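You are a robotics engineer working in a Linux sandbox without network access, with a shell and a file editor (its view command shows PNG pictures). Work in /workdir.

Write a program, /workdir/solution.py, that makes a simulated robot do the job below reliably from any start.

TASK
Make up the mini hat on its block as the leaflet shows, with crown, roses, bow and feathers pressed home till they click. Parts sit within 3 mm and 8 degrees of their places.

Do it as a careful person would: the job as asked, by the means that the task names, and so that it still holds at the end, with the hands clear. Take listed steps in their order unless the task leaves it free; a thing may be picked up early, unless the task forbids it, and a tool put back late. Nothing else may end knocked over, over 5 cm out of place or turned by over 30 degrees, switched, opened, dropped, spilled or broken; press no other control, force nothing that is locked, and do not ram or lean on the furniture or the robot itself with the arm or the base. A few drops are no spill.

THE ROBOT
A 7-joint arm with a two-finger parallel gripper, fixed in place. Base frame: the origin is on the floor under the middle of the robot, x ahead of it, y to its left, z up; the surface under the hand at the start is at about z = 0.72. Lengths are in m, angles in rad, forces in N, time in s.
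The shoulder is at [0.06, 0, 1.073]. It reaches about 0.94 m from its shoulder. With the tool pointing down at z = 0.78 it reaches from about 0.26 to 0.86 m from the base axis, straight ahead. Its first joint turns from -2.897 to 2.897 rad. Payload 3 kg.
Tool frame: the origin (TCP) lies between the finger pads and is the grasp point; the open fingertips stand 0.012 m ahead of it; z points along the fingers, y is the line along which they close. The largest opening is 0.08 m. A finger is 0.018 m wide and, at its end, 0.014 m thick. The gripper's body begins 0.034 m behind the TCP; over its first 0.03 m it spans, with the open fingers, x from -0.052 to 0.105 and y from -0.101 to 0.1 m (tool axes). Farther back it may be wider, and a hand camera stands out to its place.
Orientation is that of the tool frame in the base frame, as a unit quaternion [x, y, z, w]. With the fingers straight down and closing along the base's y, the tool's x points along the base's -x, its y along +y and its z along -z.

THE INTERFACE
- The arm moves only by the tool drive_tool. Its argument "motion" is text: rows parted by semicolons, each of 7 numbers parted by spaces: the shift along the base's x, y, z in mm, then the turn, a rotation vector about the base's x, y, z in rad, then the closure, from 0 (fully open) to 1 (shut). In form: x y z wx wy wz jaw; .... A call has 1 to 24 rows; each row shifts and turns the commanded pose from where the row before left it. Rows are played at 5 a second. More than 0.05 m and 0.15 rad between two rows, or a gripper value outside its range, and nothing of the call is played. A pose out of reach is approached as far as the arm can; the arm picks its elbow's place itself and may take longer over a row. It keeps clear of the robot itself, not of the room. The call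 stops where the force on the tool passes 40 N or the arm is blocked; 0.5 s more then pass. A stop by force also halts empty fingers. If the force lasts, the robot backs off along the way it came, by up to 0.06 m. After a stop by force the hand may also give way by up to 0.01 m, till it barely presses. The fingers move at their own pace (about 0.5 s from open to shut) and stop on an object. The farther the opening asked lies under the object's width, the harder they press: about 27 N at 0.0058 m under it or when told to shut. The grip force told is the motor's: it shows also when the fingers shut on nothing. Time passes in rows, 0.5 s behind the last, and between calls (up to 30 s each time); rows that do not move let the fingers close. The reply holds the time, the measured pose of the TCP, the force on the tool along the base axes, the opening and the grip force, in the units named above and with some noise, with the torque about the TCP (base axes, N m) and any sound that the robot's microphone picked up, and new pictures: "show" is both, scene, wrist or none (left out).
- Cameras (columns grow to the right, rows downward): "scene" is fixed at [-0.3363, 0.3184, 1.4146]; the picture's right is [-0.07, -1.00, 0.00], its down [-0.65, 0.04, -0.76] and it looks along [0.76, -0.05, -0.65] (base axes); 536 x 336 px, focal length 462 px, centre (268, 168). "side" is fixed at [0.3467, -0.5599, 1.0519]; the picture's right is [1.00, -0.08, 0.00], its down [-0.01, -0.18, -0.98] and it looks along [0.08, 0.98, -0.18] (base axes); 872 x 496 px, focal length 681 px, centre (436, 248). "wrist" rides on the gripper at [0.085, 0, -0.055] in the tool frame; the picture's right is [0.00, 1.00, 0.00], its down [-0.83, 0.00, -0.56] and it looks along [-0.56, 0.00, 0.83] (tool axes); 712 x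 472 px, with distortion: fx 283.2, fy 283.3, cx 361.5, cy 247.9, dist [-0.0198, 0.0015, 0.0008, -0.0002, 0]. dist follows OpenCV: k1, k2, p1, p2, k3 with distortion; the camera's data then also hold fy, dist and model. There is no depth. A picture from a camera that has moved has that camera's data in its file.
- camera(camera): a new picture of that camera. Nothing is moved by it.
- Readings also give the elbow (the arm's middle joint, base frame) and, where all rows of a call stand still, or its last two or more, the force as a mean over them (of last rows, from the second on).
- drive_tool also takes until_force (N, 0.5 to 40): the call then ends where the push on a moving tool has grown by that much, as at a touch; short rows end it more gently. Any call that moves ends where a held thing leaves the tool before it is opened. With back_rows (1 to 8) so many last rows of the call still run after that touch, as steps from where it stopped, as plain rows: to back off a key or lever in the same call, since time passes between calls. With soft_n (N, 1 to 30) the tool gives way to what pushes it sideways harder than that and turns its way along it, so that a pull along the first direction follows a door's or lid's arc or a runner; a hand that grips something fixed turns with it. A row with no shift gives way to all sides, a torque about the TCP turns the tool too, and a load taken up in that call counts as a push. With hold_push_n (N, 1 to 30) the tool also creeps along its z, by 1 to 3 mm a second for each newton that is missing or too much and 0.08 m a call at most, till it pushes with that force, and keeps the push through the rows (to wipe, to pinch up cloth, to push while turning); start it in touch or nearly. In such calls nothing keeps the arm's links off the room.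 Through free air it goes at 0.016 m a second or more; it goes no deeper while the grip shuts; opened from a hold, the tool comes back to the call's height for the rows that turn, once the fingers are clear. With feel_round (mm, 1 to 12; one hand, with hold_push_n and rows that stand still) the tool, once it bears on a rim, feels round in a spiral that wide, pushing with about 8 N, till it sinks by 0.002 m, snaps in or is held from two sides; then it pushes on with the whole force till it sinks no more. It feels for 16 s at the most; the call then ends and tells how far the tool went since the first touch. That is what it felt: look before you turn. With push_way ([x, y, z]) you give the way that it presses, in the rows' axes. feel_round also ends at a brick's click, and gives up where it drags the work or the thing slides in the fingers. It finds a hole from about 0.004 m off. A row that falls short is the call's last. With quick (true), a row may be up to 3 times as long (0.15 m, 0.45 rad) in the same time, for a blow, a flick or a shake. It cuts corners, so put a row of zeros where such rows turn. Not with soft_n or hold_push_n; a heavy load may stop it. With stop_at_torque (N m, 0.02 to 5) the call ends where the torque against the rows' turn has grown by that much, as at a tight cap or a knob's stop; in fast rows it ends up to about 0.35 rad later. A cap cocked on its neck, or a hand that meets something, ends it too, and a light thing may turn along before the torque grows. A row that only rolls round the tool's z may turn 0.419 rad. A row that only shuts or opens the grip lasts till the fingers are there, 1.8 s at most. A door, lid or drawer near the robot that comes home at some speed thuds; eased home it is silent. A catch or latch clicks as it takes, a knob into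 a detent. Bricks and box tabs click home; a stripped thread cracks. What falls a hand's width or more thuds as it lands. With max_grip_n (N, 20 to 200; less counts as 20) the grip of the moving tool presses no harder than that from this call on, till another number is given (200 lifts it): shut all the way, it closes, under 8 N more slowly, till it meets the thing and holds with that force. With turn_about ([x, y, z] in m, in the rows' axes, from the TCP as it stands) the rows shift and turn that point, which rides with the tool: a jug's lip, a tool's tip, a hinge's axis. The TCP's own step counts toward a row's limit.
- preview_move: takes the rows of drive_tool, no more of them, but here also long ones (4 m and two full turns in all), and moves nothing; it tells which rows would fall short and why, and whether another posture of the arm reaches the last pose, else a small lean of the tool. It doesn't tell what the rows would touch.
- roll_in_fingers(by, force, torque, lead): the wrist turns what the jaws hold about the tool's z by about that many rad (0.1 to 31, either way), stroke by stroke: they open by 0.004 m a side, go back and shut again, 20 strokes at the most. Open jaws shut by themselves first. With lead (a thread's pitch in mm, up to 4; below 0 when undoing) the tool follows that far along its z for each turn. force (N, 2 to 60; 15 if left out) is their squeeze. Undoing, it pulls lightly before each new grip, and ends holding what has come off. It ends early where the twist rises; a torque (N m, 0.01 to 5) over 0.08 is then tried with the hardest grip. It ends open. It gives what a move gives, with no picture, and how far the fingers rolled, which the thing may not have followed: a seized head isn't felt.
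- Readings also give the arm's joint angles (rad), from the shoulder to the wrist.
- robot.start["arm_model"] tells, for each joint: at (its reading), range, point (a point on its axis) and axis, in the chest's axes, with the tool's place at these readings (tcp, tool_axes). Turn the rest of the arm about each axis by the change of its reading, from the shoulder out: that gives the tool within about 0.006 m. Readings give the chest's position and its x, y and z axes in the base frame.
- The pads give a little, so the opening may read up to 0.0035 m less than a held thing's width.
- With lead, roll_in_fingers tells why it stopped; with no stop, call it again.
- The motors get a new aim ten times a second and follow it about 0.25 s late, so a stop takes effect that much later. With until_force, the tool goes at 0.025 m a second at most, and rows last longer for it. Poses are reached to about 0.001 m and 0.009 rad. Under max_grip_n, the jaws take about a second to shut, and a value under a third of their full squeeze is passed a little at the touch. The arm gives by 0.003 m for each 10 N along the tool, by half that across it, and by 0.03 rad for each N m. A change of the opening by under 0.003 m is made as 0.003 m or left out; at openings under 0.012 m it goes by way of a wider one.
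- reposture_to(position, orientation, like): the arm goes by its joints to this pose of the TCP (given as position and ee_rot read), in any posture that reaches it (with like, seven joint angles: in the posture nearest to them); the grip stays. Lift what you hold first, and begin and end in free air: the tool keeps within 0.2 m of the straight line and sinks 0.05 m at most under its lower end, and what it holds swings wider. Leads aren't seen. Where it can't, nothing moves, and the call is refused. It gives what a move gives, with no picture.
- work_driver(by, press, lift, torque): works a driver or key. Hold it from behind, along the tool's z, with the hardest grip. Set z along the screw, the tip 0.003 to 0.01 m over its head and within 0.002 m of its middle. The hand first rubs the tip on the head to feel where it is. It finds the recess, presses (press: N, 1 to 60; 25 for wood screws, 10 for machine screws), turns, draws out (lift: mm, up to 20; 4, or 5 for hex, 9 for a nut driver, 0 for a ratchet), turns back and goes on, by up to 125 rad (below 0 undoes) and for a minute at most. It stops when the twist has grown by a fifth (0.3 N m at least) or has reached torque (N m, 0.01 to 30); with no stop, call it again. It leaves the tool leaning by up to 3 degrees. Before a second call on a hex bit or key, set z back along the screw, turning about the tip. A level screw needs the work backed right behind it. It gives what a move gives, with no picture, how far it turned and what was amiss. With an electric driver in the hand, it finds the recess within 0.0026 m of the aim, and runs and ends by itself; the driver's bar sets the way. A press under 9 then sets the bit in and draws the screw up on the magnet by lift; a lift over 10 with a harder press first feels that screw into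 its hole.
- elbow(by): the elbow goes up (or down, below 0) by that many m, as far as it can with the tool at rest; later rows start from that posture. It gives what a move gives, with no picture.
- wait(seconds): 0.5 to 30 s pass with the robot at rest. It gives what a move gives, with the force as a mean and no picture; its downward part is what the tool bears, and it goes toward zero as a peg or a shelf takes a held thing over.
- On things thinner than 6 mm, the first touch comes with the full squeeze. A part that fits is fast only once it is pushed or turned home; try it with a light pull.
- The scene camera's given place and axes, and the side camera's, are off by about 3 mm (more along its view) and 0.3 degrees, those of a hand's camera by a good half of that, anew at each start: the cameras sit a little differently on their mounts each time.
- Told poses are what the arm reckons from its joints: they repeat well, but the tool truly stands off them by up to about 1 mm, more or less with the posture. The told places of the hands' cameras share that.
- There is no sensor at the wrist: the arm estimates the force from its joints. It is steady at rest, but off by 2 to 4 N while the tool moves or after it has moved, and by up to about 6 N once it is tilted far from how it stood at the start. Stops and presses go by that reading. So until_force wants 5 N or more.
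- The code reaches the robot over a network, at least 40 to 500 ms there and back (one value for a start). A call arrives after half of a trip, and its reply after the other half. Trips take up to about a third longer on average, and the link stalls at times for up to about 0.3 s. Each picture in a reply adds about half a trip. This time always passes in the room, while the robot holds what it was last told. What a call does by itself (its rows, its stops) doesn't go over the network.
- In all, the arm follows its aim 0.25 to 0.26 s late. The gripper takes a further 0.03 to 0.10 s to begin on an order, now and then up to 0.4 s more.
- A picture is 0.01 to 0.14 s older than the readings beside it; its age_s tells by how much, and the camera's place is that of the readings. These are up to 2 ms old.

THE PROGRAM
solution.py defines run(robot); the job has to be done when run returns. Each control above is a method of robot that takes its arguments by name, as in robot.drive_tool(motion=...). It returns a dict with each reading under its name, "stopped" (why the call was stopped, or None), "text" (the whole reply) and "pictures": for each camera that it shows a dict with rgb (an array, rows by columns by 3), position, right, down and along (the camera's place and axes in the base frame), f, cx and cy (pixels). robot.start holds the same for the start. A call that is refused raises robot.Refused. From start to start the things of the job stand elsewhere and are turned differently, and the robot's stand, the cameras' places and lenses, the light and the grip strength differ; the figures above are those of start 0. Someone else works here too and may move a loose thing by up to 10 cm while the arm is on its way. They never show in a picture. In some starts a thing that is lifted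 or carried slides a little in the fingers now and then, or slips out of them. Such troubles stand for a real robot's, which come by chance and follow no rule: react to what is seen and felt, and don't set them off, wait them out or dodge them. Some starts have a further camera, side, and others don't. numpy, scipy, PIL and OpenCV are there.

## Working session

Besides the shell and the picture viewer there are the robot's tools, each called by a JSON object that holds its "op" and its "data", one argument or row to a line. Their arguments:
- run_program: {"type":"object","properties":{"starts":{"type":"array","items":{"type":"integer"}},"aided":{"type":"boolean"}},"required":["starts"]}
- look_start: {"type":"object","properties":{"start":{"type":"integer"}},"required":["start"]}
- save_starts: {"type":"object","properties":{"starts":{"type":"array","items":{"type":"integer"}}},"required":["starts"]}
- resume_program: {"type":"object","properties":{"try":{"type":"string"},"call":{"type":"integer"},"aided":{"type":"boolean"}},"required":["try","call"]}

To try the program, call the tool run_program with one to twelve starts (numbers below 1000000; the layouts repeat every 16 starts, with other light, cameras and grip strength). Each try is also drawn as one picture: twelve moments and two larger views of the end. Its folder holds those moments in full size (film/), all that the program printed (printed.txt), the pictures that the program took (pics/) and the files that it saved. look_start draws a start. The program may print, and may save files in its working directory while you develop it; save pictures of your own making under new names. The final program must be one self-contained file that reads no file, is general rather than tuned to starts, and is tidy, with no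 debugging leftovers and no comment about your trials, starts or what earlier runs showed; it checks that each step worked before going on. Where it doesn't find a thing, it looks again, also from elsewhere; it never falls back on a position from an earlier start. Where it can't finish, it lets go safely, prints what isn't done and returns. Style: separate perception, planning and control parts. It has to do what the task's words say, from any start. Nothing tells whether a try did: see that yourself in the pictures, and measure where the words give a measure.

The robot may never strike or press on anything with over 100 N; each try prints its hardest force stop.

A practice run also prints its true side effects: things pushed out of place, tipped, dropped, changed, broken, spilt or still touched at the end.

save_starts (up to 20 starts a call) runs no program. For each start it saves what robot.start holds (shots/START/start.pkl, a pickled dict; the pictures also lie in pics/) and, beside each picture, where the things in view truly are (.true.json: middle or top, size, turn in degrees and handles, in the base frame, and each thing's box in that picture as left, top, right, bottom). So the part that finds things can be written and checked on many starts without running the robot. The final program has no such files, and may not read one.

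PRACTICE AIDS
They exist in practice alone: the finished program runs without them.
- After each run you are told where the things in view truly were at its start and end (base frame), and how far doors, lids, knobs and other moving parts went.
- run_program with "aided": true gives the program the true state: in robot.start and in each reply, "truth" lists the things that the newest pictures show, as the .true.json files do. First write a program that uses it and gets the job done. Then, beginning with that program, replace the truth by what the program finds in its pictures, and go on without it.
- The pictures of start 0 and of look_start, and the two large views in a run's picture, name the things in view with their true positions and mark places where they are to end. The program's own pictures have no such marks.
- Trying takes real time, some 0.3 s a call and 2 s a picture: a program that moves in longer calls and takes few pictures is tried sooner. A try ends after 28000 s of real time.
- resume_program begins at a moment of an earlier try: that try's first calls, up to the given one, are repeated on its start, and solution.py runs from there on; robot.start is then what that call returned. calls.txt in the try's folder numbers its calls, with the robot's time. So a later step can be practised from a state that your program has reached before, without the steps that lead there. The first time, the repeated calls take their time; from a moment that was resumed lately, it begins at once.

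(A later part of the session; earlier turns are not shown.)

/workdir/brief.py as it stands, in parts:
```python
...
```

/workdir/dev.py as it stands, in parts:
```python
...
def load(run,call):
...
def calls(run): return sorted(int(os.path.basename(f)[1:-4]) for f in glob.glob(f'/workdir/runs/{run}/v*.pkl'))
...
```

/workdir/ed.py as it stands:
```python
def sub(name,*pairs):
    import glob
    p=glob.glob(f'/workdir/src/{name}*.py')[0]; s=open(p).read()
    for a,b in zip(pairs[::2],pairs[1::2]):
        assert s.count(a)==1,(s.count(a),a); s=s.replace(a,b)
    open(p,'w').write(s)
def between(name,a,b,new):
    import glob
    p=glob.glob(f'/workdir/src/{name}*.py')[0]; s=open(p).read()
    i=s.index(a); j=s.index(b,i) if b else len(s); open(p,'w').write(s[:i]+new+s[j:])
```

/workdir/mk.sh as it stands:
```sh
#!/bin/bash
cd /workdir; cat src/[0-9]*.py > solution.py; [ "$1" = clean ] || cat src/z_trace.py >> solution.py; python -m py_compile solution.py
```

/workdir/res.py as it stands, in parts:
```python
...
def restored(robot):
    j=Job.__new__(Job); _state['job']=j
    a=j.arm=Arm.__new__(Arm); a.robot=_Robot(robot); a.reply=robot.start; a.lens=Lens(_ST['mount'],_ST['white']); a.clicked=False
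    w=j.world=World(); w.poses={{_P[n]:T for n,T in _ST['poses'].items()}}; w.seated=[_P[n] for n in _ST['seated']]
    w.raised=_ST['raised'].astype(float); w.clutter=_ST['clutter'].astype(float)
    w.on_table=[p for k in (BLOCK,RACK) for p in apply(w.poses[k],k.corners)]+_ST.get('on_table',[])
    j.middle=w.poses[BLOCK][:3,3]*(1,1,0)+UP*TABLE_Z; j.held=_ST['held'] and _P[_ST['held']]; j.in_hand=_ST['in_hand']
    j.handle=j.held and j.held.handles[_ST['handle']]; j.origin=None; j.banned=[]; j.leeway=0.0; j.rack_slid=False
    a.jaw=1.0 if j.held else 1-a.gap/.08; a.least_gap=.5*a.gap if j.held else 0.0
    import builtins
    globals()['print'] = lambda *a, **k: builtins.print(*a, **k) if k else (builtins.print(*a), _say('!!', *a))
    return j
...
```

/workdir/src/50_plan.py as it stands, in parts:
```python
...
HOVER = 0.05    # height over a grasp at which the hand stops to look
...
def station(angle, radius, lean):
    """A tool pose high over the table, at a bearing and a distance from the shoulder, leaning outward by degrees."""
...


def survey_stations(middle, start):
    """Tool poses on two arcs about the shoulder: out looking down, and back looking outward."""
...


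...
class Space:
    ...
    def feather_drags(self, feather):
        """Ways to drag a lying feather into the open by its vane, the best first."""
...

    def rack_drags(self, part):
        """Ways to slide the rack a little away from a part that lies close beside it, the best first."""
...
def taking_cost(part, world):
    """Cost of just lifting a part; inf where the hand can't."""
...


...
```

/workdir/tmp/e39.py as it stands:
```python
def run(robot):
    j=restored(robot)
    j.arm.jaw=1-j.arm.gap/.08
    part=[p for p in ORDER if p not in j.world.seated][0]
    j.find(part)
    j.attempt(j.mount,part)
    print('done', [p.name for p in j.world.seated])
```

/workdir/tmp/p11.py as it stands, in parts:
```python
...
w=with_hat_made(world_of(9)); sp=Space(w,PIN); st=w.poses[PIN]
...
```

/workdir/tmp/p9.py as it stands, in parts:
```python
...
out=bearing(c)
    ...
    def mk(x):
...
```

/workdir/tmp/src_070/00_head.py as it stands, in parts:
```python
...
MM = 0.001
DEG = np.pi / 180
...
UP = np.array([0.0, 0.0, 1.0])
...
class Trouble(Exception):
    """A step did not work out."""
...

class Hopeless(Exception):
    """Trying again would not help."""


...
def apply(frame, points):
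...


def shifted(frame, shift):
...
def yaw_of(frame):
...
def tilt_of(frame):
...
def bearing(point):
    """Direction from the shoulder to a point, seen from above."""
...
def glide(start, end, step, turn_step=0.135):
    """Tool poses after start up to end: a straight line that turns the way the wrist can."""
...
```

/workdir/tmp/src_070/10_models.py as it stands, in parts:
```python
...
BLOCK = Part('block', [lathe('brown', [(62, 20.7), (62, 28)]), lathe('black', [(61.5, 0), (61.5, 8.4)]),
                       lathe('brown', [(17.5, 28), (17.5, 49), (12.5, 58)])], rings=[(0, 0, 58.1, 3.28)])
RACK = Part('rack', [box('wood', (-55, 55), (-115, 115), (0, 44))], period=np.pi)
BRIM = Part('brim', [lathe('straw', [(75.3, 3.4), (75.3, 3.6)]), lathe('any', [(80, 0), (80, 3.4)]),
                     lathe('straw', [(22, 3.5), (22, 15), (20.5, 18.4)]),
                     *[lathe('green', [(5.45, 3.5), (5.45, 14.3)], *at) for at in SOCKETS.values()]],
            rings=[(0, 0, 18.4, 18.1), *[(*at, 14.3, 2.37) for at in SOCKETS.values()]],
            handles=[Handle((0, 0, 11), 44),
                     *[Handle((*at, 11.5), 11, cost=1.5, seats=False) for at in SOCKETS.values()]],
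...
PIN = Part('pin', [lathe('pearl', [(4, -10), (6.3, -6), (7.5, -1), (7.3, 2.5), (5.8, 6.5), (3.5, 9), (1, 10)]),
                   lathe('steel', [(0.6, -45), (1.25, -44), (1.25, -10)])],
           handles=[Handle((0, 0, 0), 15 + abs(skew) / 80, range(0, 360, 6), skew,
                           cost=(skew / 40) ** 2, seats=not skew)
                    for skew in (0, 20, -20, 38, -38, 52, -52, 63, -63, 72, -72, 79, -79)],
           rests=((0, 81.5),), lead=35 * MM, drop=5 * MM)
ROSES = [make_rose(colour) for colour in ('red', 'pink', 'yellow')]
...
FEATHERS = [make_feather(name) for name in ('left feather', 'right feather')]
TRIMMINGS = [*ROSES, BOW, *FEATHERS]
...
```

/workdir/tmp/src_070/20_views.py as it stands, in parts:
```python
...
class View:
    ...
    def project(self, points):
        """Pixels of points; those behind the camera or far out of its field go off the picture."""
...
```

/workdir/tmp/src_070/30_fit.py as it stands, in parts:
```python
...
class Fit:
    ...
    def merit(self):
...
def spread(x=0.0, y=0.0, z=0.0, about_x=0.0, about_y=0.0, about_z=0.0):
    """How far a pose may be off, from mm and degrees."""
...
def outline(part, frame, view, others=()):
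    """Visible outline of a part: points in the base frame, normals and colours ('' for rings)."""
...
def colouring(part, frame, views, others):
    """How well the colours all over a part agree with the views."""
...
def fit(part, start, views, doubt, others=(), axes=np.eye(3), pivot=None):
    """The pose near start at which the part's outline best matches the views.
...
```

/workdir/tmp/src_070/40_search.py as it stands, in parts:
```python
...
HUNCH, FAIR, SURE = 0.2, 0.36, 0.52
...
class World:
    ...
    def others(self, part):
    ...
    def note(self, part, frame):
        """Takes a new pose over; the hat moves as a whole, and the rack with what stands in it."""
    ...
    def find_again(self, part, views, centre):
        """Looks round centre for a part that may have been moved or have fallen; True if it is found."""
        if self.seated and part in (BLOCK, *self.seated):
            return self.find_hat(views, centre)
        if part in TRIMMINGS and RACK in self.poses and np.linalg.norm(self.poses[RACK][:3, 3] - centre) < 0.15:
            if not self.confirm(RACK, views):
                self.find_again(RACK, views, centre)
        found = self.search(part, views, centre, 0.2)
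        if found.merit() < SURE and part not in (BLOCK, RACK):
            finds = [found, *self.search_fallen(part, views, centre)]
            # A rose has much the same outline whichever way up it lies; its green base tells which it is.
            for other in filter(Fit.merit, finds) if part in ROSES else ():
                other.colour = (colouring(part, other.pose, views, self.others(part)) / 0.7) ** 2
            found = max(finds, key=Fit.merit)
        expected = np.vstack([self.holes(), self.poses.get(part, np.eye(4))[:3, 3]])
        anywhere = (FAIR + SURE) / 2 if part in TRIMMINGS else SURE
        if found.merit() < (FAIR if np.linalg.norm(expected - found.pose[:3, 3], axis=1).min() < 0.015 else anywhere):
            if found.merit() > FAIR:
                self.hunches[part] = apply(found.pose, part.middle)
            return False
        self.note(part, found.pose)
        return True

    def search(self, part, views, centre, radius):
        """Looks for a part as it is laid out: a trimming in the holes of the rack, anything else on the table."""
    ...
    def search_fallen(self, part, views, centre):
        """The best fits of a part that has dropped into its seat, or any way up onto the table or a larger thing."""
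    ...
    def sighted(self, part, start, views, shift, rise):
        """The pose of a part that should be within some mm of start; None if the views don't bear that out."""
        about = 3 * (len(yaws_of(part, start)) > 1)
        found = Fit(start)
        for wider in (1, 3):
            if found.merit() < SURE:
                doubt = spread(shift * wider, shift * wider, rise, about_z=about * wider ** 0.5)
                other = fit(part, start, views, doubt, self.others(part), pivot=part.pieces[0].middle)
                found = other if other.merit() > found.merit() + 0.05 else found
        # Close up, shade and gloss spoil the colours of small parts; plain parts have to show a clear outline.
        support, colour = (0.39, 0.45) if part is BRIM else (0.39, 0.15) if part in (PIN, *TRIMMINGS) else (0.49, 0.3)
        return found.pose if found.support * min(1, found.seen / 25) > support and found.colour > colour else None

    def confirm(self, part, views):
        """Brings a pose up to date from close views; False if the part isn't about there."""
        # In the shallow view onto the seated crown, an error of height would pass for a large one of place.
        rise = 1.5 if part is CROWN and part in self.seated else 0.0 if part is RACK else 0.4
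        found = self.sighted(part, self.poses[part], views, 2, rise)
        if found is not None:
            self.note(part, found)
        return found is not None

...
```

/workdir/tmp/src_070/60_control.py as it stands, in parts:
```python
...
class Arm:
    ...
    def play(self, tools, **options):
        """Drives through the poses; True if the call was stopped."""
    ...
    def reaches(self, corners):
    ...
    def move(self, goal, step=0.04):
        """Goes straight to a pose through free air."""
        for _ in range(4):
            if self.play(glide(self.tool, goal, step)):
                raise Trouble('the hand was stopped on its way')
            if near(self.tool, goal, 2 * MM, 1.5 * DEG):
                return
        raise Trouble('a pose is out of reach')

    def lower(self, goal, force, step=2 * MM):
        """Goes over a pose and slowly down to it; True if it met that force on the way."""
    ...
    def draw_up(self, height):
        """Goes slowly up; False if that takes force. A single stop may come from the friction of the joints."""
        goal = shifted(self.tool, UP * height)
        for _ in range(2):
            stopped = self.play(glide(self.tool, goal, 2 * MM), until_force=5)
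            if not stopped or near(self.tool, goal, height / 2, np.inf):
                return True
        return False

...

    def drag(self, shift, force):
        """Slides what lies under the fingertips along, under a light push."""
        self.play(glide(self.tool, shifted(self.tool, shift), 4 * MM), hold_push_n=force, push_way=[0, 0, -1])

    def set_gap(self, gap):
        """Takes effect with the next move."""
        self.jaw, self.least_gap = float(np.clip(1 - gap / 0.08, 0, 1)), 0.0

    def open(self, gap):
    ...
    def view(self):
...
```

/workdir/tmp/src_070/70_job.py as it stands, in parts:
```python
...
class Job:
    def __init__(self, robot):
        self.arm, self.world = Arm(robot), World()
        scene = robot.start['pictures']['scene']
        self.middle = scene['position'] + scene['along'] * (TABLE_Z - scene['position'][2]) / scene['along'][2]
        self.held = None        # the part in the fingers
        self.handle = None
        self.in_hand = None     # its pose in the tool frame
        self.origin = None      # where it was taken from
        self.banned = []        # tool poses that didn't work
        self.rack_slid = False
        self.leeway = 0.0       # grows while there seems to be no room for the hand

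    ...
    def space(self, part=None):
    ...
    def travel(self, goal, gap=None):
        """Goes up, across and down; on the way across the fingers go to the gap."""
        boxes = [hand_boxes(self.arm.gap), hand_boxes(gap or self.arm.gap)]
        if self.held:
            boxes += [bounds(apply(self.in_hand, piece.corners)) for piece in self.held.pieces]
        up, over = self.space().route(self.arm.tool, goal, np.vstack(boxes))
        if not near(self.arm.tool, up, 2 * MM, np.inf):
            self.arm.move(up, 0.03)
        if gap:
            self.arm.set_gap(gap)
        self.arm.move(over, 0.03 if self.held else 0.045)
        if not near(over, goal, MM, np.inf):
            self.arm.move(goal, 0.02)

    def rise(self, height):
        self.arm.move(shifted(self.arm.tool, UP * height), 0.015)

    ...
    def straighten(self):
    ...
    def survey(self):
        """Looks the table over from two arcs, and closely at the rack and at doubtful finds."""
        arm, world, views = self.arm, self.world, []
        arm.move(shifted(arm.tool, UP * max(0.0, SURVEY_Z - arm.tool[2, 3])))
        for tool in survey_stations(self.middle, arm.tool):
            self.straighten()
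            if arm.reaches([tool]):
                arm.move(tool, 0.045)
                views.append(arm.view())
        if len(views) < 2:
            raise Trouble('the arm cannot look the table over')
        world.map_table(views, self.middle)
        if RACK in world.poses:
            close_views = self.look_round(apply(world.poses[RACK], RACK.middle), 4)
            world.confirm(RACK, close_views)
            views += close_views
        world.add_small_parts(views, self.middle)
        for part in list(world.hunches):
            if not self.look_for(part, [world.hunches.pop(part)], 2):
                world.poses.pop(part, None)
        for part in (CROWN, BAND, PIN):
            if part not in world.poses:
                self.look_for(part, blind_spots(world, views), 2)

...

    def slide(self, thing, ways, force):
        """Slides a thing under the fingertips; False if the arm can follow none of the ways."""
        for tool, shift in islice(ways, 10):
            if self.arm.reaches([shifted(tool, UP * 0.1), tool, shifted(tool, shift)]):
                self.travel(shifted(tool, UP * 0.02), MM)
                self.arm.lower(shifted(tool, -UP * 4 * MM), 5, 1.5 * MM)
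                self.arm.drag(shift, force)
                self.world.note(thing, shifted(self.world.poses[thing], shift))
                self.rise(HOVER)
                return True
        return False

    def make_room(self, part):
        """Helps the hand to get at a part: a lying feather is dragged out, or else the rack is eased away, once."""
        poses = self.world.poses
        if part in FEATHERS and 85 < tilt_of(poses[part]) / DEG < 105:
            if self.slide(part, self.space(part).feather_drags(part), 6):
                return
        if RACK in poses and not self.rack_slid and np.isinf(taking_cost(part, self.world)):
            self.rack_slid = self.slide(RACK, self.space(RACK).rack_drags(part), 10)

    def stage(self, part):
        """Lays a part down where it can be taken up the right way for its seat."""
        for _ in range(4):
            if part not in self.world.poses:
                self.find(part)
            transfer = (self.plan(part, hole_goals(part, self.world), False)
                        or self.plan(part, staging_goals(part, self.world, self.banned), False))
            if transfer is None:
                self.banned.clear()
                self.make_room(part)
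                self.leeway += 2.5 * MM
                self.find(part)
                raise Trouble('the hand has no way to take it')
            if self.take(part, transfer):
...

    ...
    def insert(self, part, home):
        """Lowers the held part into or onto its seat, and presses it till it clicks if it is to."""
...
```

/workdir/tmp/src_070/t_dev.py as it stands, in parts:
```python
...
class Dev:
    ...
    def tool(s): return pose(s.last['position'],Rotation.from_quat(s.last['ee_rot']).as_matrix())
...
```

```bash
cd /workdir && grep -l "jammed" runs/*/log.txt | while read f; do echo $f; grep -B3 -m2 "stem is jammed" $f | cut -c1-130; done 2>/dev/null | head -40; cat > tmp/r18.py <<'EOF'
import sys,time; sys.path.insert(0,'/workdir'); sys.path.insert(0,'/workdir/tmp')
from r6 import *
run='070_start240'; cs=[c for c in calls(run) if 288<c<312]; print(cs)
vs=[load(run,c) for c in cs[:3]]; w=vs[-1].world; p=ROSES[2]; at=np.array([.518,.144,.77])
for f in [w.search(p,vs,at,.2),*w.search_fallen(p,vs,at)]:
    if f.merit()>.2: print((apply(f.pose,p.middle)*1000).round(),round(tilt_of(f.pose)/DEG),'m%.2f s%.2f c%.2f a%.2f'%(f.merit(),f.support,f.colour,colouring(p,f.pose,vs,w.others(p))))
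import re
for run,true in (('070_start127',52),('070_start119',52),('070_start124',20),('069_start122',80)):
    L=open(f'/workdir/runs/{run}/log.txt').read().split('\n'); n=0
    for i,l in enumerate(L):
        if l.startswith('  confirm brim') and L[i-1].startswith('  held') and int(re.search(r' l(\d+)',L[i-2]).group(1))>20 and n<5:
            n+=1; c=int(L[i-2].split()[0][1:]); v=load(run,c); w=v.world; S=w.poses[BRIM]; out=[]
            for wider in (1,3):
                f=fit(BRIM,S,[v],spread(2*wider,2*wider,.4,about_z=3*wider**.5),w.others(BRIM),pivot=BRIM.pieces[0].middle)
                out.append('y%.1f d%.1f m%.2f s%.2f c%.2f'%(yaw_of(f.pose)/DEG,np.linalg.norm((f.pose-S)[:3,3])*1000,f.merit(),f.support,f.colour))
            print(run,c,'true',true,'prior %.1f'%(yaw_of(S)/DEG),out)
EOF
python tmp/r18.py
```

```text
runs/040_start10/log.txt
> release
   #205 315s [405.4 284.8 787.3 y94 l0] F [0.3, 1.1, 1.2] g18.3 q-0.21    
   #206 317s [405.1 284.9 837.6 y94 l0] F [0.1, 0.5, -1.2] g18.3 q-0.29    
trouble its stem is jammed
runs/042_start10/log.txt
> release
   #297 475s [453.1 408.8 821.9 y-92 l6] F [1.0, -0.7, 0.3] g13.5 q-0.25    
   #298 477s [453.0 408.2 871.6 y-92 l6] F [-0.2, 0.6, -1.7] g13.5 q-0.28    
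!! left feather: its stem is jammed
runs/070_start240/log.txt
   #286 459s [516.7 143.9 781.2 y75 l0] F [-3.0, -0.7, -3.0] g26.0 q-0.31,0.4  {'until_force': 5} UF 
   #287 460s [516.8 144.8 785.3 y75 l0] F [-4.4, -1.5, -1.1] g26.0 q-0.32,0.4  {'until_force': 5} UF 
   #288 462s [517.1 144.6 782.3 y75 l0] F [-3.8, -2.2, 1.2] g26.0 q-0.31,0.4  {'until_force': 7}  
!! yellow rose: its stem is jammed
[300, 303, 306, 311]
[518. 144. 769.] 0 m0.42 s0.44 c0.90 a0.95
[516. 145. 778.] 0 m0.37 s0.45 c0.65 a0.86
[522. 142. 774.] 52 m0.57 s0.61 c0.87 a0.95
[517. 152. 778.] 90 m0.44 s0.54 c0.65 a0.84
[522. 138. 780.] 105 m0.41 s0.52 c0.61 a0.78
[522. 147. 778.] 180 m0.30 s0.45 c0.45 a0.51
070_start127 245 true 52 prior 61.4 ['y61.3 d1.5 m0.42 s0.62 c0.46', 'y61.2 d1.6 m0.42 s0.62 c0.47']
070_start127 261 true 52 prior 61.3 ['y64.5 d0.3 m0.42 s0.60 c0.48', 'y64.8 d0.3 m0.43 s0.61 c0.49']
070_start127 277 true 52 prior 64.5 ['y64.5 d0.5 m0.27 s0.49 c0.31', 'y53.7 d0.7 m0.36 s0.53 c0.46']
070_start127 281 true 52 prior 53.7 ['y51.7 d0.1 m0.38 s0.62 c0.37', 'y51.6 d0.1 m0.38 s0.62 c0.37']
070_start127 383 true 52 prior 52.3 ['y51.8 d1.1 m0.37 s0.60 c0.38', 'y51.8 d1.2 m0.37 s0.60 c0.39']
070_start119 264 true 52 prior 51.9 ['y52.0 d0.7 m0.34 s0.55 c0.37', 'y52.1 d0.8 m0.33 s0.55 c0.36']
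070_start119 295 true 52 prior 51.9 ['y52.0 d0.1 m0.35 s0.57 c0.38', 'y52.1 d0.2 m0.34 s0.56 c0.37']
070_start119 326 true 52 prior 51.8 ['y52.0 d0.1 m0.36 s0.57 c0.38', 'y52.1 d0.1 m0.35 s0.57 c0.37']
070_start119 359 true 52 prior 51.7 ['y52.0 d0.2 m0.33 s0.55 c0.37', 'y52.0 d0.2 m0.32 s0.54 c0.36']
070_start119 390 true 52 prior 51.9 ['y52.0 d0.3 m0.32 s0.54 c0.36', 'y52.0 d0.4 m0.31 s0.53 c0.35']
070_start124 313 true 20 prior 19.0 ['y18.6 d0.8 m0.46 s0.69 c0.43', 'y18.6 d0.8 m0.45 s0.69 c0.43']
070_start124 346 true 20 prior 18.6 ['y18.6 d0.8 m0.49 s0.71 c0.48', 'y18.6 d0.9 m0.49 s0.71 c0.48']
069_start122 287 true 80 prior 80.3 ['y80.0 d0.8 m0.48 s0.66 c0.54', 'y80.0 d0.9 m0.48 s0.66 c0.54']
```

```bash
cd /workdir && sed -n '/#281 /,/#292 /p' runs/070_start240/log.txt | cut -c1-140; cat > tmp/r19.py <<'EOF'
import sys,time; sys.path.insert(0,'/workdir'); sys.path.insert(0,'/workdir/tmp')
from r6 import *
run='070_start240'; ims=[]
for c in [c for c in calls(run) if 275<c<325][:7]:
    v=load(run,c); at=np.array([[.518,.144,.77]]) if not v.world.poses is None and c<315 else v.tool[None,:3,3]
    x,y=v.project(at)[0].round().astype(int); im=cv2.copyMakeBorder(v.rgb,60,60,60,60,0)[y:y+120,x:x+120]
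    im=cv2.resize(im,(300,300),interpolation=cv2.INTER_CUBIC); cv2.putText(im,str(c),(5,20),0,.7,(255,0,0),2); ims.append(im)
cv2.imwrite('/workdir/tmp/y240.png',np.hstack(ims)[:,:,::-1])
EOF
python tmp/r19.py
```

```text
   #281 452s [517.8 144.4 831.5 y75 l0] F [-1.9, -1.2, 2.6] g40.9 q-0.39,0.3  {'show': 'wrist'}  
  confirm yellow rose True [517.4 143.8 764.0 y-42.5 t0.0] m0.43(s0.45 c0.93 n55)  (0.1s)
   #282 452s [517.2 144.3 821.2 y75 l0] F [-3.8, -0.2, 2.2] g40.9 q-0.41,0.3    
   #283 455s [517.8 145.3 784.7 y75 l0] F [-1.3, -0.3, 1.3] g40.9 q-0.32,0.4  {'until_force': 7}  
   #284 457s [516.7 144.3 780.8 y75 l0] F [-2.3, -0.3, 3.7] g40.9 q-0.31,0.4  {'until_force': 7}  
   #285 458s [516.4 144.3 781.0 y75 l0] F [-4.5, -1.1, 4.1] g26.0 q-0.31,0.4    
   #286 459s [516.7 143.9 781.2 y75 l0] F [-3.0, -0.7, -3.0] g26.0 q-0.31,0.4  {'until_force': 5} UF 
   #287 460s [516.8 144.8 785.3 y75 l0] F [-4.4, -1.5, -1.1] g26.0 q-0.32,0.4  {'until_force': 5} UF 
   #288 462s [517.1 144.6 782.3 y75 l0] F [-3.8, -2.2, 1.2] g26.0 q-0.31,0.4  {'until_force': 7}  
!! yellow rose: its stem is jammed
> set_down
> release
   #289 463s [517.1 144.6 782.4 y75 l0] F [-3.3, -2.0, 2.3] g33.0 q-0.31,0.4    
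   #290 464s [516.4 144.7 832.3 y75 l0] F [-2.0, 0.1, 0.8] g33.0 q-0.41,0.3    
> find yellow rose
> withdraw
   #291 466s [517.3 144.6 932.5 y75 l0] F [-1.8, -0.9, 1.6] g33.0 q-0.48,0.0    
   #292 468s [517.2 144.6 932.4 y75 l0] F [-1.7, -1.0, 1.7] g33.0 q-0.48,0.0 reposture_to   
```

View /workdir/tmp/y240.png

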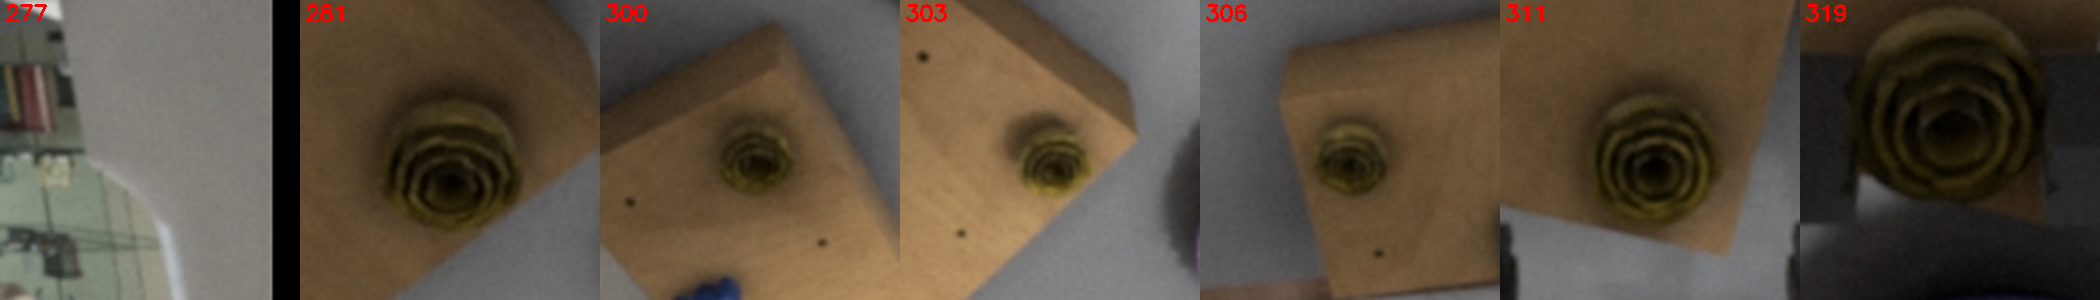

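```bash
cd /workdir && cat > tmp/e40.py <<'EOF'
from ed import *
between('40', '''        found = self.search(part, views, centre, 0.2)''', '''        expected = np.vstack''', '''        found = judged(self.search(part, views, centre, 0.2))
        if found.merit() < SURE and part not in (BLOCK, RACK):
            found = max(found, *map(judged, self.search_fallen(part, views, centre)), key=Fit.merit)
''')
sub('40', '''        if self.seated and part in (BLOCK, *self.seated):
            return self.find_hat''', '''        def judged(found):
            # A rose has much the same outline whichever way up it lies; its green base tells which it is.
            if part in ROSES and found.merit():
                found.colour = (colouring(part, found.pose, views, self.others(part)) / 0.7) ** 2
            return found

        if self.seated and part in (BLOCK, *self.seated):
            return self.find_hat''')
between('40', '''        # Close up, shade and gloss''', '''    def confirm(self''', '''        support = found.support * min(1, found.seen / 25)
        # A plain part has to show a clear outline. For one with small or coloured features a fainter one will do.
        colour = 0.45 if part is BRIM else 0.15 if part in (PIN, *TRIMMINGS) else np.inf
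        return found.pose if support > 0.49 and found.colour > 0.3 or support > 0.39 and found.colour > colour else None

''')
sub('00', '''class Hopeless(''', '''class Cramped(Trouble):
    """The arm has halted so as to keep clear of the robot's body."""


class Hopeless(''')
sub('60', '''                raise Trouble('the hand was stopped on its way')''', '''                kind = Cramped if "robot's body" in self.reply['stopped'] else Trouble
                raise kind('the hand was stopped on its way')''',
 '''A single stop may come from the friction of the joints."""
        goal = shifted(self.tool, UP * height)
        for _ in range(2):''', '''A stop or two may come from the friction of the joints."""
        goal = shifted(self.tool, UP * height)
        for _ in range(3):''',
 '''    def drag(self, shift, force):
        """Slides what lies under the fingertips along, under a light push."""
        self.play(glide(self.tool, shifted(self.tool, shift), 4 * MM), hold_push_n=force, push_way=[0, 0, -1])
''', '''    def drag(self, shift, force):
        """Slides what lies under the fingertips along, under a light push; gives how far they have gone."""
        start = self.tool
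        self.play([start] * 3, hold_push_n=force, push_way=[0, 0, -1])
        self.play(glide(self.tool, shifted(self.tool, shift), 3 * MM), hold_push_n=force, push_way=[0, 0, -1])
        return (self.tool - start)[:3, 3] * (1, 1, 0)
''')
sub('70', '''        self.arm.move(over, 0.03 if self.held else 0.045)
''', '''        self.cross(over)
''', '''    def rise(self, height):''', '''    def cross(self, goal):
        """Goes across over the things; if the elbow swings in toward the robot's body, it is first brought back."""
        step = 0.03 if self.held else 0.045
        try:
            self.arm.move(goal, step)
        except Cramped:
            self.straighten()
            self.arm.move(goal, step)

    def rise(self, height):''',
 '''        for tool in survey_stations(self.middle, arm.tool):
            self.straighten()
            if arm.reaches([tool]):
                arm.move(tool, 0.045)
                views.append(arm.view())
''', '''        self.straighten()
        with suppress(Trouble):
            self.cross(station(bearing(arm.tool[:3, 3]), 0.45, 0))
        for tool in survey_stations(self.middle, arm.tool):
            self.straighten()
            if arm.reaches([tool]):
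                with suppress(Trouble):
                    self.cross(tool)
                    views.append(arm.view())
''', '''        self.rack_slid = False
''', '''        self.rack_slid = 0.0    # how far the rack has been slid from its place
''')
between('70', '    def slide(', '    def stage(', '''    def slide(self, thing, ways, force):
        """Slides a thing under the fingertips, in the first of the ways that the arm can follow; gives how far."""
        for tool, shift in islice(ways, 10):
            if self.arm.reaches([shifted(tool, UP * 0.1), tool, shifted(tool, shift)]):
                self.travel(shifted(tool, UP * 0.02), MM)
                self.arm.lower(shifted(tool, -UP * 4 * MM), 5, 1.5 * MM)
                shift = self.arm.drag(shift, force)
                self.world.note(thing, shifted(self.world.poses[thing], shift))
                self.rise(HOVER)
                return np.linalg.norm(shift)
        return 0.0

    def make_room(self, part):
        """Helps the hand to get at a part: a lying feather is dragged out, or else the rack is eased away, once."""
        poses = self.world.poses
        if part in FEATHERS and 85 < tilt_of(poses[part]) / DEG < 105:
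            if self.slide(part, self.space(part).feather_drags(part), 6):
                return
        if RACK in poses and self.rack_slid < 0.01 and np.isinf(taking_cost(part, self.world)):
            self.rack_slid += self.slide(RACK, self.space(RACK).rack_drags(part), 7)

''')
EOF
PYTHONPATH=. python tmp/e40.py && sed -i 's/j.rack_slid=False/j.rack_slid=0.0/' res.py; awk 'length>120' src/[0-9]*.py; python - <<'EOF'
import sys; sys.path.insert(0,'/workdir')
import subprocess; subprocess.run('cd /workdir; ./mk.sh',shell=True)
from dev import *
print([c for c in calls('070_start114') if 165<c<225])
EOF
grep -n "DROP" -A3 runs/070_start114/log.txt | cut -c1-100
```

```text
[166, 170, 177, 187, 190, 193, 197, 200, 203, 213, 216, 219, 222]
237:!! DROP yellow rose at 0.27 [359.5 357.3 829.5 y70 l0]
238-   #180 271s [359.5 357.3 829.7 y70 l0] F [3.0, 0.5, -0.3] g33.3 q-0.20,0.1    
239-   #181 273s [359.5 357.3 829.7 y70 l0] F [3.0, 0.5, -0.2] g0.0 q-0.20,0.1    
240-!! yellow rose: it slipped out of the fingers
```

```bash
cd /workdir && python res.py 070_start114 203 tmp/e39.py
```

```text
(no output)
```

{"op": "resume_program", "data": {
  "try": "070_start114",
  "call": 203,
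  "aided": true
}}

```text
start 114: the program crashed; ended at 1028 s after 211 calls; force stops 1, the hardest at 40 N; side effects: none; picture: runs/071_start114/film.png
truly, at the start (base frame, m): hat block middle [0.316, 0.468, 0.749], turned -165.0 degrees; straw hat brim middle [0.046, 0.618, 0.729], turned -139.0 degrees; hat band middle [0.122, 0.494, 0.726], turned 72.0 degrees; pearl hatpin middle [0.229, 0.315, 0.725], turned 39.0 degrees; straw hat crown middle [0.185, 0.388, 0.743], turned 73.0 degrees; hat feather middle [0.499, 0.42, 0.799], turned -50.0 degrees; hat rose middle [0.395, 0.263, 0.769], turned -50.0 degrees; hat rose middle [0.402, 0.348, 0.769], turned -50.0 degrees; hat rose middle [0.356, 0.309, 0.769], turned -50.0 degrees; hat bow middle [0.441, 0.302, 0.768], turned -50.0 degrees; hat feather middle [0.537, 0.374, 0.799], turned -50.0 degrees; trimmings block middle [0.444, 0.344, 0.742], turned -50.0 degrees
truly, at the end (base frame, m): hat block middle [0.316, 0.468, 0.749], turned -165.0 degrees; straw hat brim middle [0.316, 0.469, 0.757], turned 61.0 degrees; hat band middle [0.316, 0.469, 0.759], turned 12.0 degrees; pearl hatpin middle [0.229, 0.315, 0.725], turned 39.0 degrees; straw hat crown middle [0.316, 0.469, 0.775], turned 44.0 degrees; hat feather middle [0.503, 0.418, 0.799], turned -50.0 degrees; hat rose middle [0.303, 0.418, 0.767], turned 61.0 degrees; hat rose middle [0.346, 0.427, 0.767], turned 61.0 degrees; hat rose middle [0.334, 0.388, 0.734], turned 77.0 degrees; hat bow middle [0.444, 0.301, 0.768], turned -50.0 degrees; hat feather middle [0.542, 0.372, 0.799], turned -50.0 degrees; trimmings block middle [0.447, 0.344, 0.742], turned -50.0 degrees; mini hat leaflet middle [0.478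, 0.653, 0.853], turned -45.0 degrees
yellow rose: the hand has no way to take it
yellow rose: the hand has no way to take it
yellow rose: the hand has no way to take it
yellow rose: the hand has no way to take it
yellow rose: the hand has no way to take it
yellow rose: the hand has no way to take it
yellow rose: the hand has no way to take it
yellow rose: the hand has no way to take it
yellow rose: the hand has no way to take it
Traceback (most recent call last):
  File "solution.py", line 2066, in run
    j.attempt(j.mount,part)
    ~~~~~~~~~^^^^^^^^^^^^^^
  File "solution.py", line 1609, in attempt
    raise Hopeless(f'gave up on the {part.name}')
<run_path>.Hopeless: gave up on the yellow rose
```

```bash
cd /workdir; grep -E "^(  plan [a-z]|  confirm|  find_again|!!|> slide|  held|END)|STOP|hold_push" runs/071_start114/log.txt | head -40 | cut -c1-190
```

```text
  confirm rack True [444.3 344.7 720.0 y-49.8 t0.0] m0.85(s0.87 c0.95 n239) err(-0.7 -0.3 0.0) true y-50 t0 (0.2s)
  find_again yellow rose False  (27.8s)
  confirm rack True [444.3 344.6 720.0 y-49.8 t0.0] m0.82(s0.85 c0.94 n238) err(-0.7 -0.4 0.0) true y-50 t0 (0.2s)
  find_again yellow rose False  (24.8s)
  confirm rack True [444.5 344.8 720.0 y-49.8 t0.0] m0.81(s0.83 c0.96 n213) err(-0.5 -0.2 0.0) true y-50 t0 (0.2s)
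  find_again yellow rose False  (31.9s)
  find_again yellow rose False  (21.0s)
  confirm rack True [443.9 344.5 720.0 y-49.7 t0.0] m0.78(s0.82 c0.91 n328) err(-1.1 -0.5 0.0) true y-50 t0 (0.2s)
  find_again yellow rose True [334.0 388.2 739.0 y180.0 t180.0] err(0.0 0.2 0.0) true y77 t180 (12.7s)
> slide rack
   #319 629s [444.0 345.0 776.2 y40 l0] F [1.4, -1.6, 6.7] g0.0 q-0.15,0.2  {'hold_push_n': 7, 'push_way': [0, 0, -1]}  
   #320 631s [453.7 332.5 776.3 y42 l0] F [4.6, -0.3, 2.0] g0.1 q-0.15,0.2  {'hold_push_n': 7, 'push_way': [0, 0, -1]} STOP stopped in row 7: the force on the tool passed its limit at 40 N (
  confirm rack True [447.3 343.7 720.0 y-49.8 t0.0] m0.82(s0.84 c0.94 n250) err(0.3 -0.3 0.0) true y-50 t0 (0.3s)
  find_again yellow rose True [333.9 393.9 740.2 y-91.1 t150.0] err(-0.2 3.4 1.8) true y77 t180 (27.5s)
!! yellow rose: the hand has no way to take it
  confirm rack True [447.2 343.6 720.0 y-49.9 t0.0] m0.75(s0.78 c0.94 n235) err(0.2 -0.4 0.0) true y-50 t0 (0.2s)
  find_again yellow rose False  (41.7s)
  confirm rack True [447.1 343.6 720.0 y-49.8 t0.0] m0.77(s0.80 c0.94 n247) err(0.1 -0.4 0.0) true y-50 t0 (0.2s)
  find_again yellow rose True [331.8 394.0 740.2 y-73.2 t150.0] err(-1.5 3.6 1.8) true y77 t180 (36.4s)
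!! yellow rose: the hand has no way to take it
  confirm rack True [447.2 343.7 720.0 y-49.8 t0.0] m0.77(s0.79 c0.95 n234) err(0.2 -0.3 0.0) true y-50 t0 (0.2s)
  find_again yellow rose True [332.1 394.3 740.2 y-75.6 t150.0] err(-1.3 4.0 1.8) true y77 t180 (29.1s)
!! yellow rose: the hand has no way to take it
  confirm rack True [447.3 343.5 720.0 y-49.8 t0.0] m0.79(s0.81 c0.95 n234) err(0.3 -0.5 0.0) true y-50 t0 (0.2s)
  find_again yellow rose True [331.2 393.3 740.2 y-61.7 t150.0] err(-1.7 3.1 1.8) true y77 t180 (29.0s)
!! yellow rose: the hand has no way to take it
  confirm rack True [447.4 343.7 720.0 y-49.9 t0.0] m0.75(s0.77 c0.94 n235) err(0.4 -0.3 0.0) true y-50 t0 (0.2s)
  find_again yellow rose True [332.3 393.8 740.2 y-76.0 t150.0] err(-1.1 3.4 1.8) true y77 t180 (28.4s)
!! yellow rose: the hand has no way to take it
  confirm rack True [447.2 343.7 720.0 y-49.8 t0.0] m0.79(s0.81 c0.95 n235) err(0.2 -0.3 0.0) true y-50 t0 (0.2s)
  find_again yellow rose True [330.9 393.6 740.2 y-62.1 t150.0] err(-2.0 3.4 1.8) true y77 t180 (30.6s)
!! yellow rose: the hand has no way to take it
  confirm rack True [447.2 343.7 720.0 y-49.9 t0.0] m0.78(s0.79 c0.95 n235) err(0.2 -0.3 0.0) true y-50 t0 (0.2s)
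  find_again yellow rose True [332.4 393.7 740.2 y-74.4 t150.0] err(-0.9 3.3 1.8) true y77 t180 (37.0s)
!! yellow rose: the hand has no way to take it
  confirm rack True [447.4 343.7 720.0 y-49.9 t0.0] m0.78(s0.80 c0.95 n235) err(0.4 -0.3 0.0) true y-50 t0 (0.2s)
  find_again yellow rose True [332.0 394.0 740.2 y-75.0 t150.0] err(-1.4 3.6 1.8) true y77 t180 (30.8s)
!! yellow rose: the hand has no way to take it
  confirm rack True [447.4 343.6 720.0 y-49.9 t0.0] m0.81(s0.83 c0.95 n234) err(0.4 -0.4 0.0) true y-50 t0 (0.2s)
  find_again yellow rose True [331.1 393.4 740.2 y-60.7 t150.0] err(-1.7 3.2 1.8) true y77 t180 (35.1s)
```

```bash
cd /workdir && rm -rf tmp/src_072; cp -r src tmp/src_072; ./mk.sh; cat lg.sh
```

```text
#!/bin/bash
for d in $(ls -dtr /workdir/runs/$1*); do python /workdir/brief.py $d $2; done
```

{"op": "run_program", "data": {
  "starts": [121,281,282,283,284,285]
}}

```text
start 121: the program ran to its end; ended at 489 s after 328 calls; force stops 0; side effects: none; picture: runs/072_start121/film.png
truly, at the start (base frame, m): hat block middle [0.089, 0.654, 0.749], turned -180.0 degrees; straw hat brim middle [-0.104, 0.616, 0.729], turned -28.0 degrees; hat band middle [0.102, 0.529, 0.726], turned 131.0 degrees; pearl hatpin middle [0.337, 0.795, 0.725], turned 66.0 degrees; straw hat crown middle [0.206, 0.559, 0.743], turned 66.0 degrees; hat feather middle [0.297, 0.697, 0.799], turned 13.0 degrees; hat rose middle [0.389, 0.534, 0.769], turned 13.0 degrees; hat rose middle [0.317, 0.579, 0.769], turned 13.0 degrees; hat rose middle [0.331, 0.52, 0.769], turned 13.0 degrees; hat bow middle [0.376, 0.592, 0.768], turned 13.0 degrees; hat feather middle [0.355, 0.711, 0.799], turned 13.0 degrees; trimmings block middle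 [0.34, 0.615, 0.742], turned 13.0 degrees; little balloon middle [-0.31, 0.565, 0.763], turned 0.0 degrees; mini hat leaflet middle [0.144, 0.938, 0.853], turned 3.0 degrees; little balloon middle [-0.31, 0.625, 0.763], turned 0.0 degrees; little balloon middle [-0.31, 0.685, 0.763], turned 0.0 degrees
truly, at the end (base frame, m): hat block middle [0.089, 0.654, 0.749], turned -180.0 degrees; straw hat brim middle [0.09, 0.654, 0.757], turned 41.0 degrees; hat band middle [0.089, 0.655, 0.759], turned -99.0 degrees; pearl hatpin middle [0.09, 0.655, 0.79], turned -122.0 degrees; straw hat crown middle [0.09, 0.654, 0.775], turned 122.0 degrees; hat feather middle [0.043, 0.653, 0.798], turned 41.0 degrees; hat rose middle [0.061, 0.611, 0.767], turned 42.0 degrees; hat rose middle [0.105, 0.605, 0.767], turned 41.0 degrees; hat rose middle [0.137, 0.634, 0.767], turned 41.0 degrees; hat bow middle [0.136, 0.678, 0.766], turned -137.0 degrees; hat feather middle [0.107, 0.71, 0.798], turned 41.0 degrees; mini hat leaflet middle [0.144, 0.938, 0.853], turned 3.0 degrees; trimmings block middle [0.34, 0.614, 0.742], turned 13.0 degrees
The hat is made up.

start 281: the program ran to its end; ended at 558 s after 312 calls; force stops 0; side effects: none; picture: runs/072_start281/film.png
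truly, at the start (base frame, m): hat block middle [0.089, 0.654, 0.749], turned -180.0 degrees; straw hat brim middle [-0.103, 0.616, 0.729], turned -28.0 degrees; hat band middle [0.102, 0.529, 0.726], turned 131.0 degrees; pearl hatpin middle [0.337, 0.795, 0.725], turned 66.0 degrees; straw hat crown middle [0.207, 0.559, 0.743], turned 66.0 degrees; hat feather middle [0.297, 0.697, 0.799], turned 13.0 degrees; hat rose middle [0.39, 0.534, 0.769], turned 13.0 degrees; hat rose middle [0.317, 0.579, 0.769], turned 13.0 degrees; hat rose middle [0.331, 0.52, 0.769], turned 13.0 degrees; hat bow middle [0.376, 0.592, 0.768], turned 13.0 degrees; hat feather middle [0.355, 0.711, 0.799], turned 13.0 degrees; trimmings block middle [0.34, 0.615, 0.742], turned 13.0 degrees
truly, at the end (base frame, m): hat block middle [0.089, 0.654, 0.749], turned -180.0 degrees; straw hat brim middle [0.09, 0.654, 0.757], turned 43.0 degrees; hat band middle [0.089, 0.654, 0.759], turned 83.0 degrees; pearl hatpin middle [0.089, 0.654, 0.79], turned -105.0 degrees; straw hat crown middle [0.09, 0.654, 0.775], turned 153.0 degrees; hat feather middle [0.044, 0.652, 0.798], turned 42.0 degrees; hat rose middle [0.062, 0.61, 0.767], turned 42.0 degrees; hat rose middle [0.106, 0.605, 0.767], turned 42.0 degrees; hat rose middle [0.138, 0.634, 0.767], turned 42.0 degrees; hat bow middle [0.136, 0.678, 0.766], turned -137.0 degrees; hat feather middle [0.106, 0.71, 0.798], turned 43.0 degrees; mini hat leaflet middle [0.144, 0.938, 0.853], turned 3.0 degrees; trimmings block middle [0.34, 0.615, 0.742], turned 13.0 degrees
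The hat is made up.

start 282: the program ran to its end; ended at 681 s after 346 calls; force stops 0; side effects: none; picture: runs/072_start282/film.png
truly, at the start (base frame, m): hat block middle [0.229, 0.363, 0.749], turned 42.0 degrees; straw hat brim middle [0.075, 0.528, 0.729], turned 62.0 degrees; hat band middle [0.185, 0.644, 0.726], turned -71.0 degrees; pearl hatpin middle [0.411, 0.524, 0.725], turned -145.0 degrees; straw hat crown middle [0.367, 0.452, 0.743], turned -118.0 degrees; hat feather middle [0.456, 0.407, 0.799], turned -46.0 degrees; hat rose middle [0.362, 0.244, 0.769], turned -46.0 degrees; hat rose middle [0.364, 0.329, 0.769], turned -46.0 degrees; hat rose middle [0.321, 0.288, 0.769], turned -46.0 degrees; hat bow middle [0.406, 0.286, 0.768], turned -46.0 degrees; hat feather middle [0.498, 0.363, 0.799], turned -46.0 degrees; trimmings block middle [0.407, 0.328, 0.742], turned -46.0 degrees
truly, at the end (base frame, m): hat block middle [0.229, 0.363, 0.749], turned 42.0 degrees; straw hat brim middle [0.228, 0.362, 0.757], turned 82.0 degrees; hat band middle [0.228, 0.361, 0.759], turned -80.0 degrees; pearl hatpin middle [0.228, 0.362, 0.79], turned -87.0 degrees; straw hat crown middle [0.228, 0.362, 0.775], turned -126.0 degrees; hat feather middle [0.193, 0.331, 0.798], turned 82.0 degrees; hat rose middle [0.234, 0.31, 0.767], turned 82.0 degrees; hat rose middle [0.271, 0.333, 0.767], turned 82.0 degrees; hat rose middle [0.278, 0.377, 0.767], turned 81.0 degrees; hat bow middle [0.248, 0.41, 0.766], turned -98.0 degrees; hat feather middle [0.206, 0.416, 0.798], turned 81.0 degrees; trimmings block middle [0.407, 0.328, 0.742], turned -46.0 degrees; mini hat leaflet middle [0.425, 0.688, 0.853], turned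 -44.0 degrees
The hat is made up.

start 283: the program ran to its end; ended at 487 s after 297 calls; force stops 0; side effects: none; picture: runs/072_start283/film.png
truly, at the start (base frame, m): hat block middle [0.431, 0.328, 0.749], turned -75.0 degrees; straw hat brim middle [0.295, 0.498, 0.729], turned -51.0 degrees; hat band middle [0.527, 0.515, 0.726], turned 125.0 degrees; pearl hatpin middle [0.713, 0.362, 0.725], turned -97.0 degrees; straw hat crown middle [0.281, 0.684, 0.743], turned 74.0 degrees; hat feather middle [0.645, 0.295, 0.799], turned -36.0 degrees; hat rose middle [0.581, 0.118, 0.769], turned -36.0 degrees; hat rose middle [0.568, 0.202, 0.769], turned -36.0 degrees; hat rose middle [0.533, 0.154, 0.769], turned -36.0 degrees; hat bow middle [0.617, 0.167, 0.768], turned -36.0 degrees; hat feather middle [0.694, 0.259, 0.799], turned -36.0 degrees; trimmings block middle [0.61, 0.209, 0.742], turned -36.0 degrees
truly, at the end (base frame, m): hat block middle [0.431, 0.328, 0.749], turned -75.0 degrees; straw hat brim middle [0.43, 0.328, 0.757], turned 42.0 degrees; hat band middle [0.429, 0.328, 0.759], turned 108.0 degrees; pearl hatpin middle [0.43, 0.328, 0.79], turned -125.0 degrees; straw hat crown middle [0.43, 0.328, 0.775], turned 116.0 degrees; hat feather middle [0.447, 0.383, 0.798], turned 41.0 degrees; hat rose middle [0.402, 0.285, 0.767], turned 41.0 degrees; hat rose middle [0.445, 0.278, 0.767], turned 41.0 degrees; hat rose middle [0.478, 0.308, 0.767], turned 43.0 degrees; hat bow middle [0.476, 0.352, 0.766], turned -138.0 degrees; hat feather middle [0.384, 0.327, 0.798], turned 43.0 degrees; trimmings block middle [0.61, 0.208, 0.742], turned -36.0 degrees; mini hat leaflet middle [0.65, 0.607, 0.853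], turned -45.0 degrees
The hat is made up.

start 284: the program ran to its end; ended at 622 s after 369 calls; force stops 0; side effects: none; picture: runs/072_start284/film.png
truly, at the start (base frame, m): hat block middle [0.468, 0.465, 0.749], turned -92.0 degrees; straw hat brim middle [0.556, 0.719, 0.729], turned -7.0 degrees; hat band middle [0.635, 0.473, 0.726], turned -19.0 degrees; pearl hatpin middle [0.64, 0.316, 0.725], turned 160.0 degrees; straw hat crown middle [0.375, 0.61, 0.743], turned 63.0 degrees; hat feather middle [0.573, 0.2, 0.799], turned -108.0 degrees; hat rose middle [0.385, 0.204, 0.769], turned -108.0 degrees; hat rose middle [0.461, 0.243, 0.769], turned -108.0 degrees; hat rose middle [0.403, 0.262, 0.769], turned -108.0 degrees; hat bow middle [0.442, 0.186, 0.768], turned -108.0 degrees; hat feather middle [0.555, 0.143, 0.799], turned -108.0 degrees; trimmings block middle [0.48, 0.206, 0.742], turned -108.0 degrees
truly, at the end (base frame, m): hat block middle [0.468, 0.465, 0.749], turned -92.0 degrees; straw hat brim middle [0.468, 0.464, 0.757], turned 20.0 degrees; hat band middle [0.468, 0.464, 0.759], turned -14.0 degrees; pearl hatpin middle [0.467, 0.464, 0.79], turned -148.0 degrees; straw hat crown middle [0.468, 0.464, 0.775], turned 53.0 degrees; hat feather middle [0.504, 0.509, 0.798], turned 19.0 degrees; hat rose middle [0.425, 0.434, 0.767], turned 20.0 degrees; hat rose middle [0.463, 0.412, 0.767], turned 20.0 degrees; hat rose middle [0.504, 0.427, 0.767], turned 19.0 degrees; hat bow middle [0.519, 0.469, 0.766], turned -158.0 degrees; hat feather middle [0.424, 0.48, 0.798], turned 19.0 degrees; trimmings block middle [0.48, 0.205, 0.742], turned -108.0 degrees; mini hat leaflet middle [0.793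, 0.377, 0.853], turned -92.0 degrees; little balloon middle [0.475, 0.86, 0.763], turned -90.0 degrees
brim: it slipped out of the fingers
The hat is made up.

start 285: the program ran to its end; ended at 577 s after 379 calls; force stops 0; side effects: none; picture: runs/072_start285/film.png
truly, at the start (base frame, m): hat block middle [0.529, 0.336, 0.749], turned 113.0 degrees; straw hat brim middle [0.273, 0.527, 0.729], turned 136.0 degrees; hat band middle [0.393, 0.62, 0.726], turned -99.0 degrees; pearl hatpin middle [0.799, 0.259, 0.725], turned -156.0 degrees; straw hat crown middle [0.646, 0.394, 0.743], turned 141.0 degrees; hat feather middle [0.709, 0.276, 0.799], turned -39.0 degrees; hat rose middle [0.637, 0.104, 0.769], turned -39.0 degrees; hat rose middle [0.628, 0.188, 0.769], turned -39.0 degrees; hat rose middle [0.59, 0.141, 0.769], turned -39.0 degrees; hat bow middle [0.674, 0.15, 0.768], turned -39.0 degrees; hat feather middle [0.756, 0.239, 0.799], turned -39.0 degrees; mini hat leaflet middle [0.685, 0.572, 0.853], turned -45.0 degrees; trimmings block middle [0.67, 0.192, 0.742], turned -39.0 degrees
truly, at the end (base frame, m): hat block middle [0.529, 0.336, 0.749], turned 113.0 degrees; straw hat brim middle [0.528, 0.336, 0.757], turned 37.0 degrees; hat band middle [0.528, 0.336, 0.759], turned -132.0 degrees; pearl hatpin middle [0.528, 0.337, 0.79], turned -112.0 degrees; straw hat crown middle [0.528, 0.336, 0.775], turned 118.0 degrees; hat feather middle [0.482, 0.339, 0.798], turned 37.0 degrees; hat rose middle [0.496, 0.296, 0.767], turned 37.0 degrees; hat rose middle [0.539, 0.285, 0.767], turned 37.0 degrees; hat rose middle [0.574, 0.312, 0.767], turned 37.0 degrees; hat bow middle [0.577, 0.355, 0.766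], turned -142.0 degrees; hat feather middle [0.551, 0.39, 0.798], turned 36.0 degrees; trimmings block middle [0.67, 0.192, 0.742], turned -39.0 degrees; mini hat leaflet middle [0.685, 0.572, 0.853], turned -45.0 degrees
pin: it slipped out of the fingers
The hat is made up.
```

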